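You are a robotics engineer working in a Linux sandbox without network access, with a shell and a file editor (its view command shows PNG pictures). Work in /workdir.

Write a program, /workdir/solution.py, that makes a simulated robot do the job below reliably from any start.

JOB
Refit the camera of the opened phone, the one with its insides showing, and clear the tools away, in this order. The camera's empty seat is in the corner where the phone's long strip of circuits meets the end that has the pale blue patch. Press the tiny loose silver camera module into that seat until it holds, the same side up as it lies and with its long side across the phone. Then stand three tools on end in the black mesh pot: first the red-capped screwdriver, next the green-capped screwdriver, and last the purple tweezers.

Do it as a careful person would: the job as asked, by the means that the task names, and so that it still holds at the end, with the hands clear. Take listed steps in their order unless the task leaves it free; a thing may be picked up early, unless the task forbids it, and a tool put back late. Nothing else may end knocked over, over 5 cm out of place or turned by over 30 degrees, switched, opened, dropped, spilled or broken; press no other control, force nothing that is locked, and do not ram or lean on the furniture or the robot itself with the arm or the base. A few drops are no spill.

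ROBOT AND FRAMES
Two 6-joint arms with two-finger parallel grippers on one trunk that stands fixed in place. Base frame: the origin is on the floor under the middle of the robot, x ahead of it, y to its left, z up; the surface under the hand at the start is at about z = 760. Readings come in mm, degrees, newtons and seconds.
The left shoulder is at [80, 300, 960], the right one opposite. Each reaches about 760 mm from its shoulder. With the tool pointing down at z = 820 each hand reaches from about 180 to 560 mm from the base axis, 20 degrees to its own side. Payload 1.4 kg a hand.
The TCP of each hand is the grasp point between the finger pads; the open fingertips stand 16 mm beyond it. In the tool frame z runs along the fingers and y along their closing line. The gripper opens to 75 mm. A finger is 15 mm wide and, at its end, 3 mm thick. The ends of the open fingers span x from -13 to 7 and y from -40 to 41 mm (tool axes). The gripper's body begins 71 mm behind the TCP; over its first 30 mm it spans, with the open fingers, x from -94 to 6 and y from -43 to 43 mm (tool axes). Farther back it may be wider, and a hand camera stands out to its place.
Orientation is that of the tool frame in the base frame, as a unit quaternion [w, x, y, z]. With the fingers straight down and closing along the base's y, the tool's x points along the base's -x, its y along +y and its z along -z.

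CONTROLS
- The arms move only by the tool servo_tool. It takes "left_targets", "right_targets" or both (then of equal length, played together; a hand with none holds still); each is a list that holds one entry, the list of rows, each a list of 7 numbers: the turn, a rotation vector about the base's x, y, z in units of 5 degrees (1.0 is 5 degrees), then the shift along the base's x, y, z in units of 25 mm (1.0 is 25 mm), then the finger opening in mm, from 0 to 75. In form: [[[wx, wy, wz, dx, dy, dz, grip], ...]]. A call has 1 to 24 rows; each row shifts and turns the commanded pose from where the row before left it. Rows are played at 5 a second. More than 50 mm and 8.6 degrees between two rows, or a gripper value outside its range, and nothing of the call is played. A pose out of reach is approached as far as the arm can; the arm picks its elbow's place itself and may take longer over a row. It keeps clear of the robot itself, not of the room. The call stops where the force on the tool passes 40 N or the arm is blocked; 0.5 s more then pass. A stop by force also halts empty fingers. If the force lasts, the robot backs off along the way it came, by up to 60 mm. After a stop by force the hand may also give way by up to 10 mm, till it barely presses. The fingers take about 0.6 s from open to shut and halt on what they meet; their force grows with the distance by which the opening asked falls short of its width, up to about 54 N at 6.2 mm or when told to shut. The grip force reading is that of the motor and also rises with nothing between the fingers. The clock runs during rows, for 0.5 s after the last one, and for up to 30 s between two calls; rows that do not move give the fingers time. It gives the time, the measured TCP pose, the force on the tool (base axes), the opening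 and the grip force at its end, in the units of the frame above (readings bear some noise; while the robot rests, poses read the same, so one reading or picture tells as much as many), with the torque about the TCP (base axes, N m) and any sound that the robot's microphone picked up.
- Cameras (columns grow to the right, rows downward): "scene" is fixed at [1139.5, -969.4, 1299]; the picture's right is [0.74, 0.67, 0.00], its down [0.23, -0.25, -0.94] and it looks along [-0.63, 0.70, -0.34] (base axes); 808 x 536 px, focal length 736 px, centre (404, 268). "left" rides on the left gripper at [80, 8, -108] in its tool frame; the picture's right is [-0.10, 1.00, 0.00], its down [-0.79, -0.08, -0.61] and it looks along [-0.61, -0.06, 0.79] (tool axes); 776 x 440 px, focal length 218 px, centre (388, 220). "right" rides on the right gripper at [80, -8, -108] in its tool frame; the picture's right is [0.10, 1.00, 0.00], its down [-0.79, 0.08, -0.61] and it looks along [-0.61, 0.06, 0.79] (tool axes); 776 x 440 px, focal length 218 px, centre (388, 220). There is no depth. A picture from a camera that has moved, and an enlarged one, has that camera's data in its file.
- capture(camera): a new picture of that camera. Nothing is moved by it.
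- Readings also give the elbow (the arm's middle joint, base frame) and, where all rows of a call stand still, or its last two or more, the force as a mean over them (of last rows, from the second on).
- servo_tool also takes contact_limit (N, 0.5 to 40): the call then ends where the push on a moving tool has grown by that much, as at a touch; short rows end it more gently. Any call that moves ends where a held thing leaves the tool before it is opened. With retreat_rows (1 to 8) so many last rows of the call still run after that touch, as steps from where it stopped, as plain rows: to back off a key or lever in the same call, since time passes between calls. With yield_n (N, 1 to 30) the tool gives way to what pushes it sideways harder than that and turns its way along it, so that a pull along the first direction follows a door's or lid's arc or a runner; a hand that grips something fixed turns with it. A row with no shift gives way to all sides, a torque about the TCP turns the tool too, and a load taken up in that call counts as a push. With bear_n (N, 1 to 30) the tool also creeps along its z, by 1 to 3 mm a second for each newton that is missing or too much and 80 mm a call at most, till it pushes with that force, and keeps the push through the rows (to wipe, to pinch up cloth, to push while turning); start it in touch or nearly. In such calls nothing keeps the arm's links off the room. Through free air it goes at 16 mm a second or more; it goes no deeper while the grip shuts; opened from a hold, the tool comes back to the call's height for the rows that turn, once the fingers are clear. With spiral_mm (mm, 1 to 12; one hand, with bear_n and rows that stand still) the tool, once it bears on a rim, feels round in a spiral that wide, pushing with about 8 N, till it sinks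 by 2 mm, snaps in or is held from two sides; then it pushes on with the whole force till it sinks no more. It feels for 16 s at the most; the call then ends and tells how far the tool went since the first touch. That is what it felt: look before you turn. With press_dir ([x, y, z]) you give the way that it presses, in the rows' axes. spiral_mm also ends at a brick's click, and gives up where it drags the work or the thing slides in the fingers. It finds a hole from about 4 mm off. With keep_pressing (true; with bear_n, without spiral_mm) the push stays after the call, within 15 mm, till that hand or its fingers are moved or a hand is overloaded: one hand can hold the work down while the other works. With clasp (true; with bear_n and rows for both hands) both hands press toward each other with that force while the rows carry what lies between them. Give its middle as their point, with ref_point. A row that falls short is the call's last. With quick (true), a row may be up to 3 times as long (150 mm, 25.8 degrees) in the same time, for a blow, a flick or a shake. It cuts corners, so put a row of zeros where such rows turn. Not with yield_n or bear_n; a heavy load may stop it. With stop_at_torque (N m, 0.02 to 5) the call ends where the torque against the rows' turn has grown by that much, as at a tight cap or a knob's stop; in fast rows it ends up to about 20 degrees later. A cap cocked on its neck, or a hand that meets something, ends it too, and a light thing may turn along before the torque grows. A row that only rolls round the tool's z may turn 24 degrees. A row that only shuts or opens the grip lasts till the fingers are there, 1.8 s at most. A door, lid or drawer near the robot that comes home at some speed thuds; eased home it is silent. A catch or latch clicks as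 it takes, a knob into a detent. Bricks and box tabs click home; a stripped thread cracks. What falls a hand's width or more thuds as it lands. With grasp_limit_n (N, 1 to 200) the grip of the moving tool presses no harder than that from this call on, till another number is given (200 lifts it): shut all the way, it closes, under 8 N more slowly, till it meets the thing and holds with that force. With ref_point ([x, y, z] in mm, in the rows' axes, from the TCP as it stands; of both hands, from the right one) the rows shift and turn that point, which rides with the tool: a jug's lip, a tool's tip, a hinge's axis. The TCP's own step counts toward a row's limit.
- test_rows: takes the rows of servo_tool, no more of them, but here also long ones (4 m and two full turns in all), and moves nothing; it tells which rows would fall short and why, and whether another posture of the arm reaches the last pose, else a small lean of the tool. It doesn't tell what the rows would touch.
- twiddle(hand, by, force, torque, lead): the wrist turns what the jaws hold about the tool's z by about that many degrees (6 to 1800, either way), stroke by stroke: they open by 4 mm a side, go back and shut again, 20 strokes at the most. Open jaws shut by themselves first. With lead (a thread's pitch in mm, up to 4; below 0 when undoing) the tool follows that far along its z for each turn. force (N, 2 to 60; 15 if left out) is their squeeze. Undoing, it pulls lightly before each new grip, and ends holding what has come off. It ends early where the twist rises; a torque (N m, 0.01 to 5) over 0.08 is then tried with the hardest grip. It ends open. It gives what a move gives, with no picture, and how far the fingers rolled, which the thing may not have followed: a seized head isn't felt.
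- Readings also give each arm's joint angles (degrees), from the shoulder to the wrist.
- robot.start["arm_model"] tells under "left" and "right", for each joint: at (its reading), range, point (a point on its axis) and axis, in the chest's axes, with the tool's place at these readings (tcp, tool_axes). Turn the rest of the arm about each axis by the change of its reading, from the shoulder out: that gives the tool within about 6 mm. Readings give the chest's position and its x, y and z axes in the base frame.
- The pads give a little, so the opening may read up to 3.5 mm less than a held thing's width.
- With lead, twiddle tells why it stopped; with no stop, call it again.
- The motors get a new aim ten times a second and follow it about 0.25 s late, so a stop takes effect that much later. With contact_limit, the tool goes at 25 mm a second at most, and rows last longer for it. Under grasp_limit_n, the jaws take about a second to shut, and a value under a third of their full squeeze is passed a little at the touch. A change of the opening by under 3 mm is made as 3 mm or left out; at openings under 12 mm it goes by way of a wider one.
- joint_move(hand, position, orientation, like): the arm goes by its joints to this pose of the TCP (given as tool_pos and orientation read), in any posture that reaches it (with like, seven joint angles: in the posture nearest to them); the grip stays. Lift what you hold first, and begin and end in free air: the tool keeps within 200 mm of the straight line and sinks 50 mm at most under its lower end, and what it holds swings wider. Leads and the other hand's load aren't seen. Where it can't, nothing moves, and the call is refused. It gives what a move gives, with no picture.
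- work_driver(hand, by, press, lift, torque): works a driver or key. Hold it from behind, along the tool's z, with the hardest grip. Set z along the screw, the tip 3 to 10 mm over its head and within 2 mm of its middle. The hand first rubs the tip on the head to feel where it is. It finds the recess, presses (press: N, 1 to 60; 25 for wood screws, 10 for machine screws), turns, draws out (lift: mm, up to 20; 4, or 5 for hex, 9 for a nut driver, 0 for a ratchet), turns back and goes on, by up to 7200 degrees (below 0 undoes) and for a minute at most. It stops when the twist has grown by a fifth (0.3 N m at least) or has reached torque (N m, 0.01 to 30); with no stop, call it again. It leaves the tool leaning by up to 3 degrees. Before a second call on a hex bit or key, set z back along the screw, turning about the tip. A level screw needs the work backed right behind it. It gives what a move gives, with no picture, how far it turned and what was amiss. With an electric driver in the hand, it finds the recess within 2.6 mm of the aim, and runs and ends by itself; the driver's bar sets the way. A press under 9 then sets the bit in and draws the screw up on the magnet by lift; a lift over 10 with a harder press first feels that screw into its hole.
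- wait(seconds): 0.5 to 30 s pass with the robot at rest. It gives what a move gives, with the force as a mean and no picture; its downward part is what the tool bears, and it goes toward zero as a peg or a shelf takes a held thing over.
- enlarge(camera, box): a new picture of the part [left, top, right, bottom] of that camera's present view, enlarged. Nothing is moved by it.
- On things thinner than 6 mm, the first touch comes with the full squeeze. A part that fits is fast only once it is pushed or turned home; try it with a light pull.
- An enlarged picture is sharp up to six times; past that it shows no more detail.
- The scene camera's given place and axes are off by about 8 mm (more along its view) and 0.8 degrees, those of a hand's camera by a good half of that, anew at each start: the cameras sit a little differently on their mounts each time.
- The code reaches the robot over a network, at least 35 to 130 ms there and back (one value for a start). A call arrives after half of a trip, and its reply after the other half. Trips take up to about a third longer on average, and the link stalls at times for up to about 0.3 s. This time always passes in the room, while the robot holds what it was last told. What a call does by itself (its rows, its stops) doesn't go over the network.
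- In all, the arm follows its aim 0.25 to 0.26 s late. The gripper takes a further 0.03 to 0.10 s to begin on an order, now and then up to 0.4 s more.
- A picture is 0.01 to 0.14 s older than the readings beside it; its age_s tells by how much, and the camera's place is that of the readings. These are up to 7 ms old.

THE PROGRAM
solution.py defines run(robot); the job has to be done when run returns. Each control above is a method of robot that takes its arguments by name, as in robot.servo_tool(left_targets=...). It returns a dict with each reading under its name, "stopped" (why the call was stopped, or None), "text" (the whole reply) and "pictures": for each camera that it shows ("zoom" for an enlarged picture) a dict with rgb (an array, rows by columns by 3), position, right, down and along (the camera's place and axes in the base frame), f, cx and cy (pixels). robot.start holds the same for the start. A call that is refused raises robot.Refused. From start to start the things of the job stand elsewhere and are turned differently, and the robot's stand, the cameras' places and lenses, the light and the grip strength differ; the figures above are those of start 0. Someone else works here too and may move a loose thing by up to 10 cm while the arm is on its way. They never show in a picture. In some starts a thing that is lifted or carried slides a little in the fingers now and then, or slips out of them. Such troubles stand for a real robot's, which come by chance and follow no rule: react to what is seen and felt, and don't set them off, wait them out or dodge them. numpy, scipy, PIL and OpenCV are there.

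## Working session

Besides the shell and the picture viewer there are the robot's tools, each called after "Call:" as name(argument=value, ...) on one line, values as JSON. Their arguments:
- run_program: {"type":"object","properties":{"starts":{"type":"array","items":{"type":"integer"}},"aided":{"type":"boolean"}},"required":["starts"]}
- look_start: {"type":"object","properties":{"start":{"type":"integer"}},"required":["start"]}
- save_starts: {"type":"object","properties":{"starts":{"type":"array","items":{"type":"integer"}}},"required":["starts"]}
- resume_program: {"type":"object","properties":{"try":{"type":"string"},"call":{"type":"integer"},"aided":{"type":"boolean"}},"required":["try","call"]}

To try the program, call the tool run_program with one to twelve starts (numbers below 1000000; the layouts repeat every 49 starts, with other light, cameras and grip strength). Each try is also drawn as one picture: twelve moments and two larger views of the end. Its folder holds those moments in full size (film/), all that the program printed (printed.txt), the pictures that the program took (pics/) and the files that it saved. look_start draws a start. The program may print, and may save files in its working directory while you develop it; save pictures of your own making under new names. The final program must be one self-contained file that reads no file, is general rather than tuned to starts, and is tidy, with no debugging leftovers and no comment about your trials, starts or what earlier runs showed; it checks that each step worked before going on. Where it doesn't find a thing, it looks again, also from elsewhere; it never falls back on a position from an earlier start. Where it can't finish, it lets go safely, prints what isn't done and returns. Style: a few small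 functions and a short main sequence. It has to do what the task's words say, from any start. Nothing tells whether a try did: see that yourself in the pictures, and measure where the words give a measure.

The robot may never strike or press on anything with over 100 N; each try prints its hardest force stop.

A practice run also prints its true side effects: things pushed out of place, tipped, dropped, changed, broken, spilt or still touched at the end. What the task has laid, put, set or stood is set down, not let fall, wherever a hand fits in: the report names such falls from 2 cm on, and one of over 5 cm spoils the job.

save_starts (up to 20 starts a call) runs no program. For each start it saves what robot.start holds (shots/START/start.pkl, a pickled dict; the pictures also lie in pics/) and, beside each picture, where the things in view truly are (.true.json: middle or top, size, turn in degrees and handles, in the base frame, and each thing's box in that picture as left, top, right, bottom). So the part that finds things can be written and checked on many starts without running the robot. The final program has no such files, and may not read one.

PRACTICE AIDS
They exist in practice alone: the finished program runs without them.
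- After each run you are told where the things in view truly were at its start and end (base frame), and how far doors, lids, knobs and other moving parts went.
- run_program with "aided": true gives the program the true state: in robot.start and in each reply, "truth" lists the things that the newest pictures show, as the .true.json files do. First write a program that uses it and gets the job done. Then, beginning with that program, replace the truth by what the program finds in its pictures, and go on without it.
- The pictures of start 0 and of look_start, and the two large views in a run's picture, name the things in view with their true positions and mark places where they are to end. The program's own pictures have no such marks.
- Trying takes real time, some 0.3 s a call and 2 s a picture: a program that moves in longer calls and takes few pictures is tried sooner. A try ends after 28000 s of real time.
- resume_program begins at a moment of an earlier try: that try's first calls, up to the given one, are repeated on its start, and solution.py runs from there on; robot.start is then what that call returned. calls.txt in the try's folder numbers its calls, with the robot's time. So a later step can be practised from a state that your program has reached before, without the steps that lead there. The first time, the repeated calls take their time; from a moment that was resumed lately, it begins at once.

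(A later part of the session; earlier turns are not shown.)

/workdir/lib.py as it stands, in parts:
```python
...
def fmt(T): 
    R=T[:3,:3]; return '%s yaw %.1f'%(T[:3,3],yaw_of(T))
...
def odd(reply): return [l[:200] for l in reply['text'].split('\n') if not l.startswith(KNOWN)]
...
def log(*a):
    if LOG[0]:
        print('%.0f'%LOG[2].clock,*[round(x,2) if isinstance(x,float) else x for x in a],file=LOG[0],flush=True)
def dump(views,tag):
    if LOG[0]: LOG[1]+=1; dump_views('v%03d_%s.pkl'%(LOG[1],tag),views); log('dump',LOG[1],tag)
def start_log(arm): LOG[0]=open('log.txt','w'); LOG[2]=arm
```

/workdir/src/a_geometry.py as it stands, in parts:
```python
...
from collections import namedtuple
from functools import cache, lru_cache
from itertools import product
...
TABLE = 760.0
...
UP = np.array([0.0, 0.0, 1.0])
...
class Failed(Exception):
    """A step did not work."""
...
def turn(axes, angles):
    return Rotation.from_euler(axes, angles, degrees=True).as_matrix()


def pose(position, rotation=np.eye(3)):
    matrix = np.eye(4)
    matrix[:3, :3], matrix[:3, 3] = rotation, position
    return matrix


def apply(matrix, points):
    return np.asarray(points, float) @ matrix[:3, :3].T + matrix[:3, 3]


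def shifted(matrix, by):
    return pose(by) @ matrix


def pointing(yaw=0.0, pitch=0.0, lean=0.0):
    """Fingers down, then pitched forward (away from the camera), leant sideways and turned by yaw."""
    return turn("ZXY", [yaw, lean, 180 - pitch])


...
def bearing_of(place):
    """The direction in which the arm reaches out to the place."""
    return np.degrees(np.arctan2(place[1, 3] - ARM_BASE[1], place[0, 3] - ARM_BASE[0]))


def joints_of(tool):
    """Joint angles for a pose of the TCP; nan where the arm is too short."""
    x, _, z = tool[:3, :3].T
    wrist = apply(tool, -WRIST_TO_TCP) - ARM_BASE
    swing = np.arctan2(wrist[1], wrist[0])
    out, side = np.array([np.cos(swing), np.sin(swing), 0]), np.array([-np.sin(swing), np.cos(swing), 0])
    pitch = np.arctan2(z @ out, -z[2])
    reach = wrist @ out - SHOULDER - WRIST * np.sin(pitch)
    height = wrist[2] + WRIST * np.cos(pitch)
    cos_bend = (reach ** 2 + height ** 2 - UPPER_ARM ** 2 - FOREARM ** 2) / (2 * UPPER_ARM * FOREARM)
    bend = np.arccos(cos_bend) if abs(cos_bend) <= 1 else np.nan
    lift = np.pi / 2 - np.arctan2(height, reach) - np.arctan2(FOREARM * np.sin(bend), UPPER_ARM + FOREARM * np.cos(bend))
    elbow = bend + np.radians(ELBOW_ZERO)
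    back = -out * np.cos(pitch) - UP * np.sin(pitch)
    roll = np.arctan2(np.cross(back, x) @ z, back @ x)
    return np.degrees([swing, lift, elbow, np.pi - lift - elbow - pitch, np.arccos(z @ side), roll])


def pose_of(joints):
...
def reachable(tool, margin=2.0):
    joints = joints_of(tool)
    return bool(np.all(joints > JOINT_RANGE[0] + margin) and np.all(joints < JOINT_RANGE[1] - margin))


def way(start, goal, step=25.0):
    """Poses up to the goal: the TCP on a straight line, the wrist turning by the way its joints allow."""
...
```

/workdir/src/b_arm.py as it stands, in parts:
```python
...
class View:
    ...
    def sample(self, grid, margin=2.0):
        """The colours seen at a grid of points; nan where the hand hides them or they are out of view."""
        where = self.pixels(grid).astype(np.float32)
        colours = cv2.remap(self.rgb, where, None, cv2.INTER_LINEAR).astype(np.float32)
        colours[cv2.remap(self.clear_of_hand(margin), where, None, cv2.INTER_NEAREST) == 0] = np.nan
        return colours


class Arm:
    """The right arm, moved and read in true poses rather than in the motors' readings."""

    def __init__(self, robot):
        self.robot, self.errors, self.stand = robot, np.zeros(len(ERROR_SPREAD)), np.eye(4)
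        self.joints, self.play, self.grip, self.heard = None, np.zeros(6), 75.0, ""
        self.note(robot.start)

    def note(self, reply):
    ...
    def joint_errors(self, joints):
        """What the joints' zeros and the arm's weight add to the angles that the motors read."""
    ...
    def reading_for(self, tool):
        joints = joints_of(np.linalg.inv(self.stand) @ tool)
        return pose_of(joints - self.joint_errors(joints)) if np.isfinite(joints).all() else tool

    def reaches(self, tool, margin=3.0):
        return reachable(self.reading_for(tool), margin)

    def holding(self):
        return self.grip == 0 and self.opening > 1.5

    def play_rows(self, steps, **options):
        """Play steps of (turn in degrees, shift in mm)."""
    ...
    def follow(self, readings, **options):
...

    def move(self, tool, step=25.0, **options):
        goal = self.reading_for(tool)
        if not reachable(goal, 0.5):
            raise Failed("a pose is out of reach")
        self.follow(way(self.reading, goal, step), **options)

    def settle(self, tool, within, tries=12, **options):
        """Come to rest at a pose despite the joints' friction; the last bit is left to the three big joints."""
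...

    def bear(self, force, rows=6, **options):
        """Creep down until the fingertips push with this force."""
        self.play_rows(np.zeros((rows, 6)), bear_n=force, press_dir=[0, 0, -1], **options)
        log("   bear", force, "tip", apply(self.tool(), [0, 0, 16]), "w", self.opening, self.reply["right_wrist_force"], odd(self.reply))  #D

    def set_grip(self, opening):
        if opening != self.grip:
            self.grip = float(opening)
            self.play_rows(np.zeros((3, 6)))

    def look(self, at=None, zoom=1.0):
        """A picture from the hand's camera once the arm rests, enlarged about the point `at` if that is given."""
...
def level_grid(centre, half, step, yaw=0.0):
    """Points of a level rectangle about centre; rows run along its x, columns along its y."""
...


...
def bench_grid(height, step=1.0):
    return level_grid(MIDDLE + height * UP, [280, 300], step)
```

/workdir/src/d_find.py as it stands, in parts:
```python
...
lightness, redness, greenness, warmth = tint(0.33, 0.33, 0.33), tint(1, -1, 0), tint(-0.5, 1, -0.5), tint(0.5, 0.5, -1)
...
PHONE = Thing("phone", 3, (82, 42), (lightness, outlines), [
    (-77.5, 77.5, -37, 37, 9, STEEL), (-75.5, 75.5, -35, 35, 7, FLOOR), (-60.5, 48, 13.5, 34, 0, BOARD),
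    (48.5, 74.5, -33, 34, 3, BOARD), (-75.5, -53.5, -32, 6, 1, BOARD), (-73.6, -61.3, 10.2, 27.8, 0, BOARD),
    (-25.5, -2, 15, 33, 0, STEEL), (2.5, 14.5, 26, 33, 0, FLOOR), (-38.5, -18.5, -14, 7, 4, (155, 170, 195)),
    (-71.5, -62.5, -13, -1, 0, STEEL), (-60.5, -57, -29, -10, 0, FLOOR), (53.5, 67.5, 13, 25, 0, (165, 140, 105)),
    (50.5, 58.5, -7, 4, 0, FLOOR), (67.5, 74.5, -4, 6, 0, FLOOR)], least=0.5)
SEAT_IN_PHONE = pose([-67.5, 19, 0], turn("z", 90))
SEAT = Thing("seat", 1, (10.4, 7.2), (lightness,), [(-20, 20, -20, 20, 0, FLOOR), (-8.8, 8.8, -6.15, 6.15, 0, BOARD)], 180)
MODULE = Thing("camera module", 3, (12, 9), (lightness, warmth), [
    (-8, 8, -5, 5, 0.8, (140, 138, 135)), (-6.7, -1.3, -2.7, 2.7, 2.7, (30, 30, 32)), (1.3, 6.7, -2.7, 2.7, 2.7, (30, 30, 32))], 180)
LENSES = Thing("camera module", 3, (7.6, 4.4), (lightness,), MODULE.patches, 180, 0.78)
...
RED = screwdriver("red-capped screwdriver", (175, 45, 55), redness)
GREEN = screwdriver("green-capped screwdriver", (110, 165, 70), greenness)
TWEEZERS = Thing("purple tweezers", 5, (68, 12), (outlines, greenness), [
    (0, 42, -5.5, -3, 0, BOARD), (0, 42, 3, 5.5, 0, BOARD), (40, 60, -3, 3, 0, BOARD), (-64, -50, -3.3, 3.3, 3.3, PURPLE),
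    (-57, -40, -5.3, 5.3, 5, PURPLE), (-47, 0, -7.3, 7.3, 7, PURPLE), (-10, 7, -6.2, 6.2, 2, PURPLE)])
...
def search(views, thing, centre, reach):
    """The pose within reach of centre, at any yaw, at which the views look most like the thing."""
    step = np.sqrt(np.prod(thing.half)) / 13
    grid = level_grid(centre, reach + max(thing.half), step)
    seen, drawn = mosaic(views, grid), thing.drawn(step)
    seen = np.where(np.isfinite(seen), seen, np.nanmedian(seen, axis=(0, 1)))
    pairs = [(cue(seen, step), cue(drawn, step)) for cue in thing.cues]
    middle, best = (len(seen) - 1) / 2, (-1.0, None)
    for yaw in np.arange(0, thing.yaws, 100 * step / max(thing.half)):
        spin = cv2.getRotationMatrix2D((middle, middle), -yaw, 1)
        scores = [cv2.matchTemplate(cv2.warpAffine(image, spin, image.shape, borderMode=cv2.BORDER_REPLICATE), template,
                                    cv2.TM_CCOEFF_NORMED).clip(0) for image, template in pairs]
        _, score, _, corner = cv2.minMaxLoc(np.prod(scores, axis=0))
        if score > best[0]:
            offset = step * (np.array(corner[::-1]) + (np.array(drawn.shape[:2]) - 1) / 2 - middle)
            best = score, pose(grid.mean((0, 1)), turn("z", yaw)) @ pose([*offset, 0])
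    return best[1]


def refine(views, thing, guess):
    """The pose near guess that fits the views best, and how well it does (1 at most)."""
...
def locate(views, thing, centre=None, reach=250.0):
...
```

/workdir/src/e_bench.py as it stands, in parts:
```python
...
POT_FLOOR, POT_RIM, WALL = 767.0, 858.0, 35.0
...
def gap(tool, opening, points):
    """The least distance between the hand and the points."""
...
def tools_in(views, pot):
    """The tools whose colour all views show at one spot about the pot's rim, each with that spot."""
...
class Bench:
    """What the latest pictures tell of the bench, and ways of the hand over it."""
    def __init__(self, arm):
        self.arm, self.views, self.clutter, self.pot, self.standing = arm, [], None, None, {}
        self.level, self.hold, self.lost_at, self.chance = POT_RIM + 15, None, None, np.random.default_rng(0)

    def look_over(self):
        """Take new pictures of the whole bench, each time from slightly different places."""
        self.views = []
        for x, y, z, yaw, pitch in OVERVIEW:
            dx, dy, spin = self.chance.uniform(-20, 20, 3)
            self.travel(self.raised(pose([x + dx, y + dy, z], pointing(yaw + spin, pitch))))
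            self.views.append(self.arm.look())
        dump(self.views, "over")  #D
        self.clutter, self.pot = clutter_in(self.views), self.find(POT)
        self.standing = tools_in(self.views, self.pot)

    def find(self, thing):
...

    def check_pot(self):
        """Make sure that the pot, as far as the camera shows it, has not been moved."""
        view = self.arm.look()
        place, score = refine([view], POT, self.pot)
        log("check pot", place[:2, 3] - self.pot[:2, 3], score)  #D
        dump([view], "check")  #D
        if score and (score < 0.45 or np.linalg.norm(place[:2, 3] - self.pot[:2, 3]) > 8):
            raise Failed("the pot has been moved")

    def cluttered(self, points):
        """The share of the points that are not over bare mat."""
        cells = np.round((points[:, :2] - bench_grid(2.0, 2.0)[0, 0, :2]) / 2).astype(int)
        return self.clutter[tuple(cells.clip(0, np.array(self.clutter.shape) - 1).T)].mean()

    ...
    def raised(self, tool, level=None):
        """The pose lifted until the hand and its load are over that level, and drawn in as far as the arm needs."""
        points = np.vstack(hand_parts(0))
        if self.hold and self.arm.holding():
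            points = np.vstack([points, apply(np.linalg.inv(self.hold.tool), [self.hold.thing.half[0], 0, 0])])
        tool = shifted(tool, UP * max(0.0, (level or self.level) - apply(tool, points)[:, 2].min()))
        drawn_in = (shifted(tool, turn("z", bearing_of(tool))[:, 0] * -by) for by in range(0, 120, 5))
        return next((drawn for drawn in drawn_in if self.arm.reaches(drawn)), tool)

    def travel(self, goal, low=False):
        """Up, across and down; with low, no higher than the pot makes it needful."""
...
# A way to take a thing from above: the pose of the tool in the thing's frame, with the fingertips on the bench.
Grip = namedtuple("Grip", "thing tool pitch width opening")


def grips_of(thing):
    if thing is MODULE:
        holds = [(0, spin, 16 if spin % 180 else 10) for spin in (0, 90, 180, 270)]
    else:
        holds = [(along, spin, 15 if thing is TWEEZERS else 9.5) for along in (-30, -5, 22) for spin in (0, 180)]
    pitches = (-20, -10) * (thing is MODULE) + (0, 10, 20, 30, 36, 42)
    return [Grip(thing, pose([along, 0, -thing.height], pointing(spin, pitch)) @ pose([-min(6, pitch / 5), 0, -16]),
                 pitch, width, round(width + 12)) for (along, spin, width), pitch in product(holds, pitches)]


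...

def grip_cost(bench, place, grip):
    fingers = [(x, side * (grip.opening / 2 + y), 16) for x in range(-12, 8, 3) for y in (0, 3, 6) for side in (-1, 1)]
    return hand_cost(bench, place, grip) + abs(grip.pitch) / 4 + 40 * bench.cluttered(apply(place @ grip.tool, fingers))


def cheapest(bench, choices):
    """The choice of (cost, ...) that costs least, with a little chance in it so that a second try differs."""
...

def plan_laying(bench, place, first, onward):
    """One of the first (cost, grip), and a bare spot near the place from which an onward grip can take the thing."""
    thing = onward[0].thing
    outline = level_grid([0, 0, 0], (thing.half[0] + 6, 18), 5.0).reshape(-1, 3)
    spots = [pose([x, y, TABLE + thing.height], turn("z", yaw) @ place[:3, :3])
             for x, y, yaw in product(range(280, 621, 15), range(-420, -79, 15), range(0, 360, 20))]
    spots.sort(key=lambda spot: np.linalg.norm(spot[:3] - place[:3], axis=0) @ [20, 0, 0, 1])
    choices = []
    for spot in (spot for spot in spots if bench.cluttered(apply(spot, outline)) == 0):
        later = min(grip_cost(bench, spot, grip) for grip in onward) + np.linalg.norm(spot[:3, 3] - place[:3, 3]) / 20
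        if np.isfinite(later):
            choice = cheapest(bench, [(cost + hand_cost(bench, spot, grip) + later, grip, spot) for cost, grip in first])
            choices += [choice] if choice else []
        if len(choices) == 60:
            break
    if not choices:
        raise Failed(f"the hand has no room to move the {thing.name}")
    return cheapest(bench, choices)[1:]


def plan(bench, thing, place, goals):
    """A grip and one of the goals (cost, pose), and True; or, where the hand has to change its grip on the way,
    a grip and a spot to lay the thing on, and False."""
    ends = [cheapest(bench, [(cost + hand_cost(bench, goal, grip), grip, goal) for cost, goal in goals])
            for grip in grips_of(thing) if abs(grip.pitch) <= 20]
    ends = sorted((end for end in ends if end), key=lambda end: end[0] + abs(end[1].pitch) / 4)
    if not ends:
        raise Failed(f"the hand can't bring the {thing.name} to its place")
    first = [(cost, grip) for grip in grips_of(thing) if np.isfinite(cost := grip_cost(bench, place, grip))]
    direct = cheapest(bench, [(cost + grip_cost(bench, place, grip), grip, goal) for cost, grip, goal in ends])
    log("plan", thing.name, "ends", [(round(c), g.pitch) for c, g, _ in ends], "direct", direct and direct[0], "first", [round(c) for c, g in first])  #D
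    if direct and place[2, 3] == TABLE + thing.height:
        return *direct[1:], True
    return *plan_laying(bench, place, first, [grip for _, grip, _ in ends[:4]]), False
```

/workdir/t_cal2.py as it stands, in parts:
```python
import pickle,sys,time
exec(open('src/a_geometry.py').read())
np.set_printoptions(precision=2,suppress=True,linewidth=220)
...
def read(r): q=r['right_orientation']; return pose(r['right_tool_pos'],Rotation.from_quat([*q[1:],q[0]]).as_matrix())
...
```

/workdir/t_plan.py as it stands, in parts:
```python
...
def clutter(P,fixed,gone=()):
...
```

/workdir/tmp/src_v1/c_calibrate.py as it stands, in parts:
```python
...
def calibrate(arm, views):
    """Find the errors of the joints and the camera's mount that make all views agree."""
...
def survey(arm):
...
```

View /workdir/tmp/a.png

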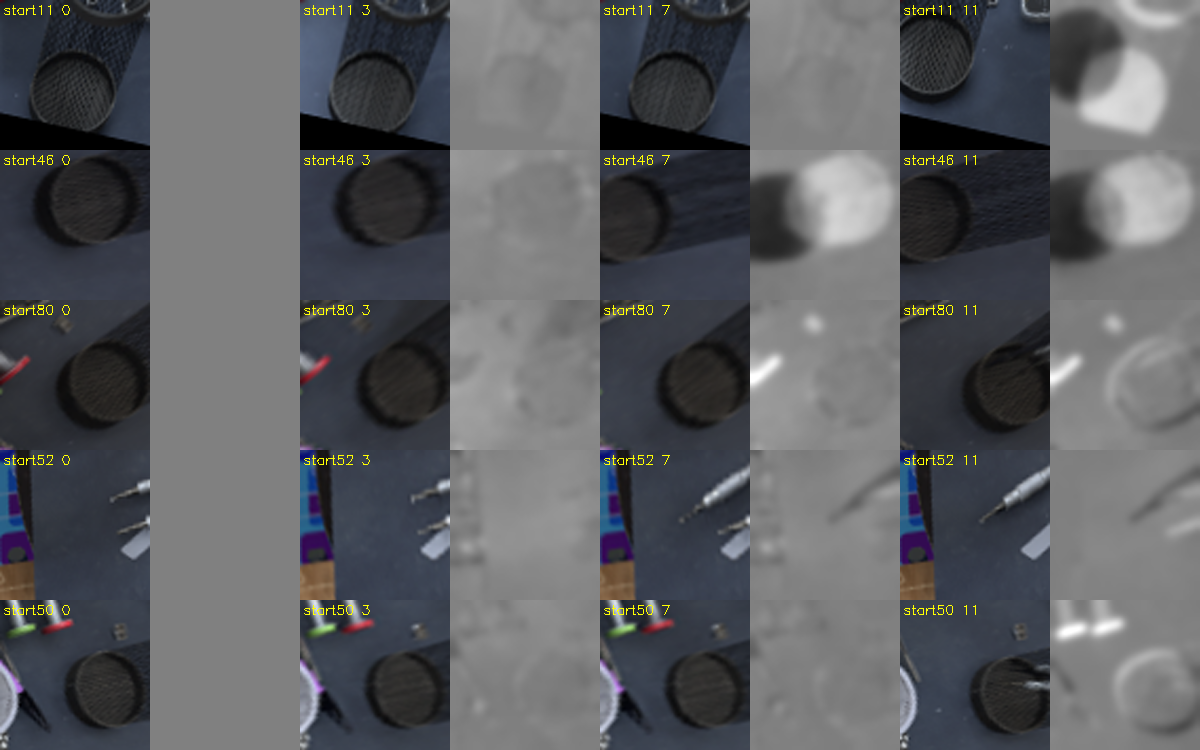

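```bash
cd /workdir; mkdir -p tmp/src_v2; cp src/*.py tmp/src_v2/; python - <<'E'
import re
def sub(path,a,b,n=1):
    s=open(path).read(); assert s.count(a)>=1,(path,a); s=s.replace(a,b) if n==0 else s.replace(a,b,n); open(path,'w').write(s)
A,B,C,D,E_='src/a_geometry.py','src/b_arm.py','src/c_calibrate.py','src/d_find.py','src/e_bench.py'
sub(A,'"""Joint angles for a pose of the TCP; nan where the arm is too short."""','"""Joint angles for a pose of the TCP; where the arm is too short, the elbow\'s is out of range."""')
sub(A,'bend = np.arccos(cos_bend) if abs(cos_bend) <= 1 else np.nan','bend = np.arccos(np.clip(cos_bend, -1, 1))')
sub(A,'np.arccos(z @ side), roll])','np.arccos(np.clip(z @ side, -1, 1)), roll])')
sub(A,'from functools import','from contextlib import suppress\nfrom functools import')
sub(B,'return pose_of(joints - self.joint_errors(joints)) if np.isfinite(joints).all() else tool','return pose_of(joints - self.joint_errors(joints))')
sub(B,'return reachable(self.reading_for(tool), margin)','return reachable(np.linalg.inv(self.stand) @ tool, 0.0) and reachable(self.reading_for(tool), margin)')
sub(B,'''        goal = self.reading_for(tool)
        if not reachable(goal, 0.5):
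            raise Failed("a pose is out of reach")
        self.follow(way(self.reading, goal, step), **options)''','''        if not self.reaches(tool, 0.5):
            raise Failed("a pose is out of reach")
        self.follow(way(self.reading, self.reading_for(tool), step), **options)''')
sub(B,'''class Arm:''','''class SceneView(View):
    """A new picture of the fixed camera."""

    def __init__(self, arm):
        self.picture = arm.robot.capture(camera="scene")["pictures"]["scene"]
        super().__init__(arm, self.picture)

    def camera(self):
        return pose(self.picture["position"], np.transpose([self.picture[axis] for axis in ("right", "down", "along")]))


class Arm:''')
sub(B,'''    def bear(self, force, rows=6, **options):''','''    def bear(self, force, rows=6):''')
sub(B,'press_dir=[0, 0, -1], **options)','press_dir=[0, 0, -1])')
sub(B,'''    def set_grip(self, opening):
        if opening != self.grip:
            self.grip = float(opening)
            self.play_rows(np.zeros((3, 6)))''','''    def set_grip(self, opening, **options):
        if opening != self.grip:
            self.grip = float(opening)
            self.play_rows(np.zeros((3, 6)), **options)''')
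sub(D,'(-1.0, None)','(-1.0, pose(centre))')
sub(D,'(30, 30, 32))], 180)','(30, 30, 32))], 180, 0.56)')
sub(E_,'''        self.level, self.hold, self.lost_at, self.chance = POT_RIM + 15, None, None, np.random.default_rng(0)
''','''        self.pot_foot, self.level, self.hold, self.taken_at = None, POT_RIM + 15, None, None
        self.chance = np.random.default_rng(0)
''')
sub(E_,'''        self.standing = tools_in(self.views, self.pot)
''','''        self.standing, self.pot_foot = tools_in(self.views, self.pot), self.foot_of_pot()
''')
s=open(E_).read()
i,j=s.index('    def check_pot(self):'),s.index('    def cluttered(')
s=s[:i]+'''    def foot_of_pot(self):
        """The warmth of colour that the fixed camera shows where the pot was found."""
        view = SceneView(self.arm)
        dump([view], "scene")  #D
        return cv2.GaussianBlur(warmth(view.sample(level_grid(self.pot[:3, 3], 66, 2.0)), 2), None, 2)

    def pot_moved(self):
        """Whether the blue mat now shows where the pot stood."""
        bared = (self.pot_foot - self.foot_of_pot() > 0.1).sum()
        log("pot bared", bared)  #D
        return bared > 350

    def check_pot(self):
        if self.pot_moved():
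            raise Failed("the pot has been moved")

'''+s[j:]
open(E_,'w').write(s)
sub(E_,'if self.hold and self.arm.holding():','if self.arm.holding():')
sub(E_,'* -by) for by in range(0, 120, 5))','* by) for by in sorted(range(-120, 120, 5), key=abs))')
sub(E_,'drawn_in = (shifted(tool','drawn_in = (shifted(tool')
sub(E_,'''Grip = namedtuple("Grip", "thing tool pitch width opening")
''','''Grip = namedtuple("Grip", "thing tool pitch width opening")
# From a grip to where the camera sees that spot in front of the fingertips.
STAND_OFF = pose([-4, 0, -30])
''')
s=open(E_).read()
i,j=s.index('    return [Grip(thing'),s.index('def grip_cost')
s=s[:i]+'''    grips = []
    for (along, spin, width), pitch in product(holds, pitches):
        low_corner, lift = min(6, pitch / 5), 1.0 if pitch else 0.0
        tool = pose([along, 0, lift - thing.height], pointing(spin, pitch)) @ pose([-low_corner, 0, -16])
        grips.append(Grip(thing, tool, pitch, width, round(width + 12)))
    return grips


def hand_cost(bench, place, grip):
    """How awkward it is to hold the thing at that place; infinite where the hand can't be."""
    tool = place @ grip.tool
    room = bench.room(tool, grip.opening)
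    if room < 6 or bench.room(tool @ STAND_OFF, grip.opening) < 6:
        return np.inf
    to_tools = min([gap(tool, grip.opening, [top]) for top in bench.standing.values()], default=99.0)
    return max(0.0, 20 - room) + max(0.0, 20 - to_tools) + max(0.0, tool[1, 3] - 100 * tool[1, 0] + 20) / 10


'''+s[j:]
i,j=s.index('def plan_laying'),s.index('def plan(')
s=s[:i]+'''def bare_spots(bench, thing, place):
    """Poses (cost, pose) in which the thing could lie clear of all else: first those near it and far from the mat's edge."""
    outline = level_grid([0, 0, 0], (thing.half[0] + 6, 18), 5.0).reshape(-1, 3)
    edge = bench_grid(2.0, 2.0)[np.argmax(bench.clutter[:, 70:-70].mean(1) < 0.6), 0, 0]
    spots = [pose([x, y, TABLE + thing.height], turn("z", yaw) @ place[:3, :3])
             for x, y, yaw in product(range(280, 621, 15), range(-420, -79, 15), range(0, 360, 20))]
    costs = [np.linalg.norm(spot[:3] - place[:3], axis=0) @ [1, 0, 0, 0.05] + max(0.0, edge + 110 - spot[0, 3]) / 5 for spot in spots]
    for index in np.argsort(costs):
        points = apply(spots[index], outline)
        beside = (np.abs(apply(np.linalg.inv(place), points)[:, :2]) > np.add(thing.half, 4)).any(1)
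        if not bench.cluttered(points)[beside].any():
            yield costs[index], spots[index]


def plan_laying(bench, place, first, onward):
    """One of the first (cost, grip), and a bare spot near the place from which an onward grip can take the thing."""
    thing, choices = onward[0].thing, []
    for far, spot in bare_spots(bench, thing, place):
        later = far + min(hand_cost(bench, spot, grip) + abs(grip.pitch) / 4 for grip in onward)
        if np.isfinite(later):
            choice = cheapest(bench, [(cost + hand_cost(bench, spot, grip) + later, grip, spot) for cost, grip in first])
            choices += [choice] if choice else []
        if len(choices) == 60:
            break
    if not choices:
        raise Failed(f"the hand has no room to move the {thing.name}")
    return cheapest(bench, choices)[1:]


'''+s[j:]
open(E_,'w').write(s)
sub(E_,'"""The share of the points that are not over bare mat."""','"""Which of the points are not over bare mat."""')
sub(E_,'.shape) - 1).T)].mean()','.shape) - 1).T)]')
sub(E_,'grip.tool, fingers))','grip.tool, fingers)).mean()')
E
cat > src/f_job.py <<'E'
# ---------------------------------------------------------------- taking and laying

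def pick(bench, place, grip):
    """Look at the thing once more from close by, then shut the fingers on it with their tips on the bench."""
    arm, thing, small = bench.arm, grip.thing, grip.thing is MODULE
    tool = place @ grip.tool
    arm.set_grip(grip.opening)
    bench.travel(bench.raised(tool @ STAND_OFF))
    bench.check_pot()
    arm.settle(tool @ STAND_OFF, 3.0, 4)
    view = arm.look(place[:3, 3], 5 if small else 1.4)
    dump([view], "gate")  #D
    seen, score = refine([view], LENSES if small else thing, place)
    log("gate", thing.name, fmt(np.linalg.inv(place) @ seen), score)  #D
    if score < 0.45 or np.linalg.norm(seen[:3, 3] - place[:3, 3]) > 12:
        raise Failed(f"the {thing.name} has been moved")
    tool = shifted(tool, tool[:3, 1] * (tool[:3, 1] @ (seen - place)[:3, 3]))
    arm.settle(shifted(tool, 7 * UP), 1.2, 5)
    arm.bear(3)
    log("touch", arm.tool()[:3, 3] - tool[:3, 3])  #D
    if arm.tool()[2, 3] > tool[2, 3] + 10:
        raise Failed(f"a finger landed on something beside the {thing.name}")
    arm.play_rows([np.r_[0, 0, 0, 6 * UP]])
    bench.hold, bench.taken_at = grip, place
    arm.set_grip(0, grasp_limit_n=20 if small else 40)
    log("shut", arm.tool()[:3, 3] - tool[:3, 3], arm.opening)  #D
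    dump([arm.look(place[:3, 3], 6 if small else 2)], "held")  #D
    log("shut later", arm.tool()[:3, 3] - tool[:3, 3], arm.opening)  #D
    if not arm.holding() or arm.opening > grip.width + 3:
        let_go(arm, 12, 25)
        raise Failed(f"the fingers missed the {thing.name}")
    bench.check_pot()


def let_go(arm, by, back):
    """Open the fingers a little and draw them back along their length."""
    arm.set_grip(arm.opening + by)
    arm.settle(arm.tool() @ pose([0, 0, -back]), 4.0, 4)


def lay(bench, spot):
    """Set what the hand holds down on the bench."""
    tool = spot @ bench.hold.tool
    bench.travel(shifted(tool, 20 * UP), low=True)
    bench.arm.settle(shifted(tool, 7 * UP), 2.0, 4)
    bench.arm.bear(2)
    let_go(bench.arm, 10, 25)
    dump([bench.arm.look(spot[:3, 3], 2)], "laid")  #D


def put_down(bench):
    """Lay what the hand still holds on a bare spot near where it was taken."""
    if bench.pot_moved():
        bench.look_over()
    lay(bench, plan_laying(bench, bench.taken_at, [(0, bench.hold)], grips_of(bench.hold.thing))[1])


def take(bench, thing, place, goals):
    """Take the thing for one of the goals and return that goal; None if it was only laid ready for a better grip."""
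    grip, goal, direct = plan(bench, thing, place, goals)
    log("grip", fmt(grip.tool), grip[2:], "goal", fmt(goal), direct)  #D
    pick(bench, place, grip)
    return goal if direct else lay(bench, goal)


# ---------------------------------------------------------------- the camera module

def find_module(bench, phone):
    """The module on the bare mat or, by closer looks, on the phone or beside other things."""
    module, score = locate(bench.views, MODULE)
    log("find module", fmt(module), score)  #D
    if score > MODULE.least:
        return module
    for spot in (phone @ SEAT_IN_PHONE, phone, bench.taken_at, module):
        if spot is not None:
            centre = np.r_[spot[:2, 3], TABLE + 5]
            bench.travel(bench.raised(pose(centre, pointing(bearing_of(spot) + bench.chance.uniform(-30, 30)))))
            view = bench.arm.look(centre, 3)
            dump([view], "seek")  #D
            module, score = locate([view], LENSES, centre, 70)
            log("seek module", fmt(module), score)  #D
            if score > LENSES.least:
                return module
    raise Failed("the camera module is not to be seen")


def lies_in(module, seat):
    off = np.linalg.inv(seat) @ module
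    log("module in seat", fmt(off))  #D
    return np.linalg.norm(off[:2, 3]) < 3.5 and abs(off[1, 0]) < 0.3


def look_into(arm, seat):
    """Where the module lies; it has to be in the seat."""
    view = arm.look(seat[:3, 3], 5)
    dump([view], "into")  #D
    module, score = locate([view], LENSES, seat[:3, 3] + 3 * UP, 20)
    log("look into", score)  #D
    if score < LENSES.least or not lies_in(module, seat):
        raise Failed("the module does not lie in its seat")
    return module


def drop_in_seat(bench, goal):
    """Line the module up with the seat, both seen in one picture, let it go just over the phone's rim and return the seat."""
    arm = bench.arm
    bench.travel(goal @ bench.hold.tool @ STAND_OFF, low=True)
    seat = shifted(goal, UP * (TABLE + SEAT.height - goal[2, 3]))
    view = arm.look(seat[:3, 3], 5)
    dump([view], "seat")  #D
    seat, seat_score = refine([view], SEAT, seat)
    module, module_score = locate_held(view, arm.tool() @ np.linalg.inv(bench.hold.tool))
    log("seat", fmt(seat), seat_score, "held", fmt(np.linalg.inv(arm.tool()) @ module), fmt(np.linalg.inv(bench.hold.tool)), module_score)  #D
    if min(seat_score, module_score) < 0.7:
        raise Failed("the seat or the module is not where it should be")
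    tool = shifted(seat, UP * (goal[2, 3] - seat[2, 3])) @ np.linalg.inv(module) @ arm.tool()
    arm.settle(shifted(tool, 6 * UP), 1.5, 4)
    arm.settle(tool, 0.5, 20)
    dump([arm.look(seat[:3, 3], 6)], "drop")  #D
    let_go(arm, 6, 36)
    return seat


def locate_held(view, expected):
    """The module between the fingers, where it may have slid along them."""
    along = view.arm.tool()[:3, 0] * [1, 1, 0]
    return max((refine([view], LENSES, shifted(expected, by * along)) for by in (-5, -2.5, 0, 2.5, 5)), key=lambda found: found[1])


def press(bench, module):
    """Press the module home with the shut fingertips, whose narrow side must face the phone's end wall."""
    arm = bench.arm
    choice = cheapest(bench, [(hand_cost(bench, module, grip._replace(opening=0)) + abs(grip.pitch), grip)
                              for grip in grips_of(MODULE) if grip.width == 10])
    if not choice:
        raise Failed("the hand has no room to press the module")
    tool = shifted(module @ choice[1].tool, MODULE.height * UP)
    log("press", fmt(tool), choice[1].pitch)  #D
    arm.set_grip(0)
    bench.travel(shifted(tool, 20 * UP), low=True)
    arm.settle(shifted(tool, 8 * UP), 1.0, 6)
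    for force in (3, 10, 18, 30):
        arm.bear(force, 10)
        if "snap" in arm.heard and force > 10:
            break
    arm.bear(1, 12)
    arm.settle(shifted(tool, 36 * UP), 4.0, 5)
    if "snap" not in arm.heard:
        raise Failed("the module has not snapped in")


def refit_camera(bench):
    bench.look_over()
    phone = bench.find(PHONE)
    module, seat = find_module(bench, phone), phone @ SEAT_IN_PHONE
    if not lies_in(module, seat):
        goal = take(bench, MODULE, module, [(0, seat @ pose(9 * UP, turn("z", spin))) for spin in (0, 180)])
        if goal is None:
            return False
        seat = drop_in_seat(bench, goal)
        module = look_into(bench.arm, seat)
    press(bench, module)
    look_into(bench.arm, seat) if 0 else dump([bench.arm.look(seat[:3, 3], 5)], "pressed")
    return True


# ---------------------------------------------------------------- the tools

def places_in_pot(bench, lean):
    """Poses of a tool that stands just over the pot's floor, tip down, leaning away from the hand."""
    return [(abs(side - lean) / 5 + (height + inward) / 3,
             pose([*bench.pot[:2, 3], POT_FLOOR + height], turn("z", bearing_of(bench.pot) + side + 180))
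             @ pose([inward, 0, 0], turn("y", 90 - tilt)) @ pose([-63, 0, 0]))
            for side, tilt, height, inward in product(range(-40, 41, 20), (16, 20, 26), (8, 14), (8, 15))]


def lower_into_pot(bench, goal):
    arm, tool = bench.arm, goal @ bench.hold.tool
    above = bench.raised(tool)
    bench.travel(above)
    arm.settle(above, 3.0, 3)
    log("above", above[:3, 3] - tool[:3, 3])  #D
    dump([arm.look()], "above")  #D
    bench.check_pot()
    bench.level = POT_FLOOR + 145
    for height in (25, 25, 0, 0):
        with suppress(Stopped):
            arm.settle(shifted(tool, height * UP), 2.5, 3, contact_limit=10)
        log("lowered", height, arm.tool()[:3, 3] - tool[:3, 3], arm.opening, odd(arm.reply))  #D
        if not arm.holding():
            raise Failed("the tool has slipped from the fingers")
    dump([arm.look()], "inserted")  #D
    bench.check_pot()
    if arm.tool()[2, 3] > tool[2, 3] + 10:
        raise Failed("the tool does not go into the pot")
    let_go(arm, 14, 35)
    dump([arm.look()], "released")  #D


def stand_in_pot(bench, thing, lean):
    bench.look_over()
    if thing in bench.standing:
        return True
    goal = take(bench, thing, bench.find(thing), places_in_pot(bench, lean))
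    if goal is not None:
        lower_into_pot(bench, goal)
    return False


# ---------------------------------------------------------------- the job

def learn_arm(bench):
    views = survey(bench.arm)
    calibrate(bench.arm, views)
    dump(views, "survey")  #D
    return True


def withdraw(bench):
    bench.travel(bench.raised(pose([380, -300, 950], pointing())))
    return True


def keep_trying(bench, step, *details):
    """Repeat the step, each time with an empty hand, until it reports that it is done."""
    for _ in range(14):
        try:
            if bench.arm.holding():
                put_down(bench)
            if step(bench, *details):
                return True
        except (Failed, bench.arm.robot.Refused) as trouble:
            print(f"{str(trouble).split(';')[0][-70:]}")
            log("TROUBLE", trouble, odd(bench.arm.reply), fmt(bench.arm.tool()), bench.arm.opening)  #D
    return False


def run(robot):
    bench = Bench(Arm(robot))
    start_log(bench.arm)  #D
    todo = [("calibrate the arm", learn_arm), ("refit the camera", refit_camera)]
    todo += [(f"stand the {tool.name} in the pot", stand_in_pot, tool, lean) for tool, lean in ((RED, 40), (GREEN, -40), (TWEEZERS, 0))]
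    while todo and keep_trying(bench, *todo[0][1:]):
        todo.pop(0)
    keep_trying(bench, withdraw)
    print("Not done: " + "; ".join(step[0] for step in todo) if todo else "The job is done.")
E
./build.sh </dev/null; cat t_plan.py
```

```text
from lib import *
import lib
from tools_truth import truth
arm,V,D=load_views('tmp/cal0.pkl'); arm.errors=arm.errors*0; arm.stand=np.eye(4)
G=bench_grid(2.0,2.0)
def boxmask(c,yaw,hx,hy):
    l=apply(np.linalg.inv(pose([*c[:2],762],turn('z',yaw))),G); return (np.abs(l[...,0])<hx)&(np.abs(l[...,1])<hy)
def scene(s):
    T=truth(s); m=T['camera module']['centre']; dx,dy=m[0]-440,m[1]+170
    P={PHONE:pose([*T['opened phone']['centre'][:2],763],turn('z',T['opened phone']['yaw'])),MODULE:pose([*m[:2],763],turn('z',8)),
       RED:pose([382+dx,-267+dy,767],turn('z',-173)),GREEN:pose([386+dx,-310+dy,767],turn('z',-173)),
       TWEEZERS:pose([*T['purple tweezers']['centre'][:2],765],turn('z',T['purple tweezers']['yaw'])),POT:pose([*T['pen pot']['centre'][:2],766])}
    fixed=(G[...,0]<243+dx)|(G[...,0]>700+dx)|boxmask([461+dx,-494+dy],-3,120,82)|boxmask([530+dx,-368+dy],0,55,55)|boxmask([443+dx,-325+dy],26,58,8)|boxmask([363+dx,-310+dy],42,45,10)|boxmask([410+dx,30+dy],0,80,80)
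    return P,fixed
def clutter(P,fixed,gone=()):
    c=fixed.copy()
    for t,p in P.items():
        if t not in gone: c|=boxmask(p[:3,3],yaw_of(p),*{PHONE:(80,40),MODULE:(10,7),POT:(42,42)}.get(t,(65,9)))
    return np.uint8(c)
def test(s,P,fixed,things):
    b=Bench(arm); b.pot=P[POT]; o=[]; gone=[]
    for th,lean in things:
        b.clutter=clutter(P,fixed,gone); place=P[th]; r=''
        seat=P[PHONE]@SEAT_IN_PHONE
        goals=[(0,seat@pose(9*UP,turn('z',sp))) for sp in (0,180)] if th is MODULE else places_in_pot(b,lean)
        try:
            for k in range(3):
                g,goal,direct=plan(b,th,place,goals)
                r+='%s(a%d w%d p%d c%d)'%('D' if direct else 'R',g.tool[0,3],g.width,g.pitch,grip_cost(b,place,g))
                if direct: break
                place=goal
            if th is MODULE:
                ch=cheapest(b,[(hand_cost(b,seat,g._replace(opening=0))+abs(g.pitch),g) for g in grips_of(MODULE) if g.width==10]); r+=' press p%d'%ch[1].pitch if ch else ' NOPRESS'
        except Failed as e: r+='FAIL '+str(e)
        o.append(r); gone.append(th)
    print(s,' | '.join(o),flush=True)
if __name__=='__main__':
    for s in eval(sys.argv[1]):
        P,fixed=scene(s); test(s,P,fixed,[(MODULE,0),(RED,40),(GREEN,-40),(TWEEZERS,0)])
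```

```bash
cd /workdir; python - <<'E'
s=open('t_plan.py').read()
s=s.replace("arm.stand=np.eye(4)","arm.stand=np.eye(4); arm.grip=0; arm.opening=5")
s=s.replace("""                if direct: break
""","""                if direct:
                    if th is not MODULE:
                        b.hold=g; a=b.raised(goal@g.tool); d=np.linalg.norm((a-goal@g.tool)[:2,3]); b.level=912
                        if d>1 or not arm.reaches(a): r+=' DRAWN%d'%d
                    break
                r+='[%d e%d]'%(np.linalg.norm((goal-place)[:2,3]),goal[0,3]-(P[MODULE][0,3]-197))
""")
open('t_plan.py','w').write(s)
E
nproc; time (for k in 0 1 2 3; do python t_plan.py "range($k,49,4)" > tmp/plan$k.txt 2>&1 & done; wait); cat tmp/plan?.txt | sort -n | sed 's/ w9//g; s/ press p0//' | cut -c1-210
```

```text
2
0 D(a0 w16 p-10 c10) | R(a22 p0 c0)[37 e102]D(a-29 p0 c20) | D(a-29 p0 c6) | D(a-29 w15 p0 c7)
1 D(a0 w16 p-10 c15) | R(a22 p0 c0)[37 e102]D(a-29 p10 c22) | D(a-29 p0 c10) | R(a17 w15 p36 c17)[122 e162]D(a-29 w15 p0 c0)
2 R(a0 w16 p-20 c15)[25 e172]D(a0 w16 p0 c0) | R(a22 p0 c0)[27 e112]D(a-29 p0 c20) | D(a-29 p0 c0) | R(a19 w15 p30 c9)[114 e172]D(a-29 w15 p0 c0)
3 R(a-4 w10 p36 c16)[26 e187]D(a0 w16 p0 c0) | D(a-29 p10 c2) | D(a-29 p10 c3) | R(a17 w15 p36 c9)[105 e202]D(a-29 w15 p0 c0)
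4 D(a0 w16 p-20 c11) | R(a22 p0 c0)[43 e152]D(a-29 p0 c15) | D(a-29 p0 c4) | D(a-29 w15 p0 c9)
5 D(a0 w16 p-20 c6) | D(a-29 p10 c8) | D(a-29 p0 c0) | R(a17 w15 p36 c9)[108 e197]D(a-29 w15 p0 c0)
6 D(a0 w16 p-10 c2) | D(a-29 p10 c2) | D(a-29 p0 c0) | R(a-34 w15 p36 c22)[116 e207]D(a-29 w15 p0 c0)
7 D(a0 w16 p0 c1) | D(a-29 p10 c7) | D(a-29 p0 c4) | D(a-29 w15 p0 c0)
8 D(a0 w16 p0 c0) | D(a-29 p0 c0) | D(a-29 p0 c0) | R(a19 w15 p30 c8)[103 e192]D(a-29 w15 p0 c0)
9 D(a0 w16 p0 c5) | D(a-29 p0 c0) | D(a-29 p0 c0) | R(a21 w15 p10 c6)[108 e197]D(a-29 w15 p0 c0)
10 D(a0 w16 p-20 c14) | R(a22 p0 c0)[32 e107]D(a-29 p0 c20) | D(a-29 p0 c0) | D(a-29 w15 p0 c9)
11 D(a0 w16 p-10 c2) | D(a-29 p10 c5) | D(a-29 p0 c0) | D(a-29 w15 p0 c14)
12 R(a-4 w10 p36 c19)[25 e172]D(a0 w16 p10 c9) | D(a-29 p10 c13) | D(a-29 p0 c0) | R(a19 w15 p30 c8)[117 e172]D(a-29 w15 p0 c0)
13 D(a0 w16 p0 c0) | D(a-29 p10 c3) | D(a-29 p0 c0) | D(a-29 w15 p0 c0)
14 D(a0 w16 p-10 c14) | D(a-29 p10 c13) | D(a-29 p0 c0) | R(a17 w15 p36 c9)[110 e177]D(a-29 w15 p0 c0)
15 D(a0 w16 p0 c0) | D(a-29 p10 c2) | D(a-29 p0 c0) | R(a17 w15 p36 c11)[120 e197]D(a-29 w15 p0 c0)
16 D(a0 w16 p-10 c4) | D(a-29 p0 c0) | D(a-29 p0 c0) | R(a21 w15 p0 c5)[135 e172]D(a-29 w15 p0 c0)
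17 D(a0 w16 p0 c12) | D(a-29 p0 c0) | D(a-29 p0 c0) | R(a21 w15 p10 c6)[112 e197]D(a-29 w15 p0 c0)
18 D(a0 w16 p0 c12) | D(a-29 p10 c2) | D(a-29 p0 c0) | R(a19 w15 p30 c8)[108 e197]D(a-29 w15 p0 c0)
19 R(a-4 w10 p36 c10)[29 e182]D(a0 w10 p0 c0) | D(a-29 p0 c9) | D(a-29 p0 c0) | R(a19 w15 p30 c8)[154 e182]D(a-29 w15 p0 c0)
20 D(a0 w16 p0 c0) | D(a-29 p10 c14) | D(a-29 p10 c13) | D(a-29 w15 p0 c8)
21 R(a0 w16 p-20 c9)[50 e167]D(a0 w10 p0 c0) | D(a-29 p0 c0) | D(a-29 p0 c0) | R(a-31 w15 p20 c5)[146 e182]D(a-29 w15 p0 c0)
22 R(a-4 w10 p36 c18)[42 e182]D(a0 w10 p0 c0) | D(a-29 p0 c0) | D(a-29 p0 c0) | R(a21 w15 p10 c6)[108 e197]D(a-29 w15 p0 c0)
23 D(a0 w16 p-20 c6) | R(a22 p0 c0)[32 e107]D(a-29 p0 c20) | D(a-29 p0 c7) | R(a17 w15 p36 c19)[211 e77]D(a-29 w15 p0 c0)
24 D(a0 w16 p0 c0) | D(a-29 p0 c1) | D(a-29 p0 c0) | R(a19 w15 p30 c8)[105 e202]D(a-29 w15 p0 c0)
25 D(a0 w16 p0 c2) | D(a-29 p0 c0) | D(a-29 p0 c0) | R(a21 w15 p10 c6)[108 e197]D(a-29 w15 p0 c0)
26 D(a0 w16 p0 c0) | D(a-29 p0 c0) | D(a-29 p0 c0) | R(a21 w15 p10 c6)[112 e197]D(a-29 w15 p0 c0)
27 D(a0 w16 p-20 c6) | D(a-29 p0 c0) | D(a-29 p0 c0) | R(a17 w15 p36 c9)[105 e202]D(a-29 w15 p0 c0)
28 R(a0 w16 p-20 c7)[81 e137]D(a0 w10 p0 c0) | D(a-29 p10 c14) | D(a-29 p0 c0) | D(a-29 w15 p0 c0)
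29 D(a0 w16 p-20 c8) | D(a-29 p0 c0) | D(a-29 p0 c0) | R(a19 w15 p30 c8)[108 e197]D(a-29 w15 p0 c0)
30 D(a0 w16 p-10 c13) | D(a-29 p10 c14) | D(a-29 p0 c0) | R(a17 w15 p36 c9)[114 e187]D(a-29 w15 p0 c0)
31 D(a0 w16 p-20 c16) | R(a22 p0 c0)[16 e127]D(a-29 p0 c13) | D(a-29 p0 c0) | R(a17 w15 p36 c9)[193 e82]D(a-29 w15 p0 c0)
32 R(a-4 w10 p36 c20)[53 e162]D(a0 w10 p0 c0) | D(a-29 p10 c12) | D(a-29 p0 c0) | R(a20 w15 p20 c7)[110 e177]D(a-29 w15 p0 c0)
33 D(a0 w16 p-20 c14) | R(a22 p0 c0)[37 e102]D(a-29 p0 c19) | D(a-29 p0 c0) | R(a17 w15 p36 c11)[188 e72]D(a-29 w15 p0 c0)
34 D(a0 w16 p0 c1) | D(a-29 p10 c13) | D(a-29 p0 c10) | R(a15 w15 p42 c21)[100 e197]D(a-29 w15 p0 c0)
35 D(a0 w16 p20 c16) | D(a-29 p0 c5) | D(a-29 p0 c0) | R(a20 w15 p20 c8)[120 e177]D(a-29 w15 p0 c0)
36 D(a0 w16 p-10 c12) | D(a-29 p0 c0) | D(a-29 p0 c0) | R(a-32 w15 p30 c7)[103 e192]D(a-29 w15 p0 c0)
37 R(a0 w16 p-20 c13)[62 e167]D(a0 w16 p0 c0) | R(a22 p0 c0)[62 e77]D(a-29 p0 c9) | D(a-29 p0 c0) | R(a17 w15 p36 c9)[211 e77]D(a-29 w15 p0 c0)
38 D(a0 w16 p0 c0) | D(a-29 p0 c0) | D(a-29 p0 c0) | R(a21 w15 p10 c6)[108 e227]D(a-29 w15 p0 c0)
39 R(a0 w16 p-20 c14)[50 e197]D(a0 w10 p0 c1) | R(a22 p0 c0)[34 e107]D(a-29 p10 c2) | D(a-29 p0 c3) | R(a17 w15 p36 c13)[211 e77]D(a-29 w15 p0 c0)
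40 D(a0 w16 p0 c0) | D(a-29 p10 c4) | D(a-29 p0 c1) | D(a-29 w15 p0 c3)
41 D(a0 w16 p-10 c2) | D(a-29 p10 c12) | D(a-29 p0 c5) | R(a17 w15 p36 c20)[110 e177]D(a-29 w15 p0 c0)
42 D(a0 w16 p10 c2) | D(a-29 p10 c2) | D(a-29 p0 c0) | R(a17 w15 p36 c9)[117 e182]D(a-29 w15 p0 c0)
43 D(a0 w16 p-10 c3) | D(a-29 p10 c4) | D(a-29 p0 c0) | R(a17 w15 p36 c9)[108 e197]D(a-29 w15 p0 c0)
44 R(a-4 w10 p36 c22)[41 e157]D(a0 w10 p0 c0) | R(a22 p0 c0)[27 e112]D(a-29 p0 c20) | D(a-29 p0 c0) | R(a19 w15 p30 c8)[114 e172]D(a-29 w15 p0 c0)
45 D(a0 w16 p0 c8) | D(a-29 p10 c2) | D(a-29 p0 c0) | R(a19 w15 p30 c8)[108 e197]D(a-29 w15 p0 c0)
46 D(a0 w16 p-20 c18) | D(a-29 p0 c5) | D(a-29 p0 c0) | R(a21 w15 p0 c5)[105 e202]D(a-29 w15 p0 c0)
47 D(a0 w16 p20 c11) | D(a-29 p0 c0) | D(a-29 p0 c0) | D(a-29 w15 p0 c0)
48 D(a0 w16 p0 c1) | D(a-29 p0 c2) | D(a-29 p0 c0) | D(a-29 w15 p0 c0)
real	1m43.920s
user	3m22.035s
sys	0m1.348s
```

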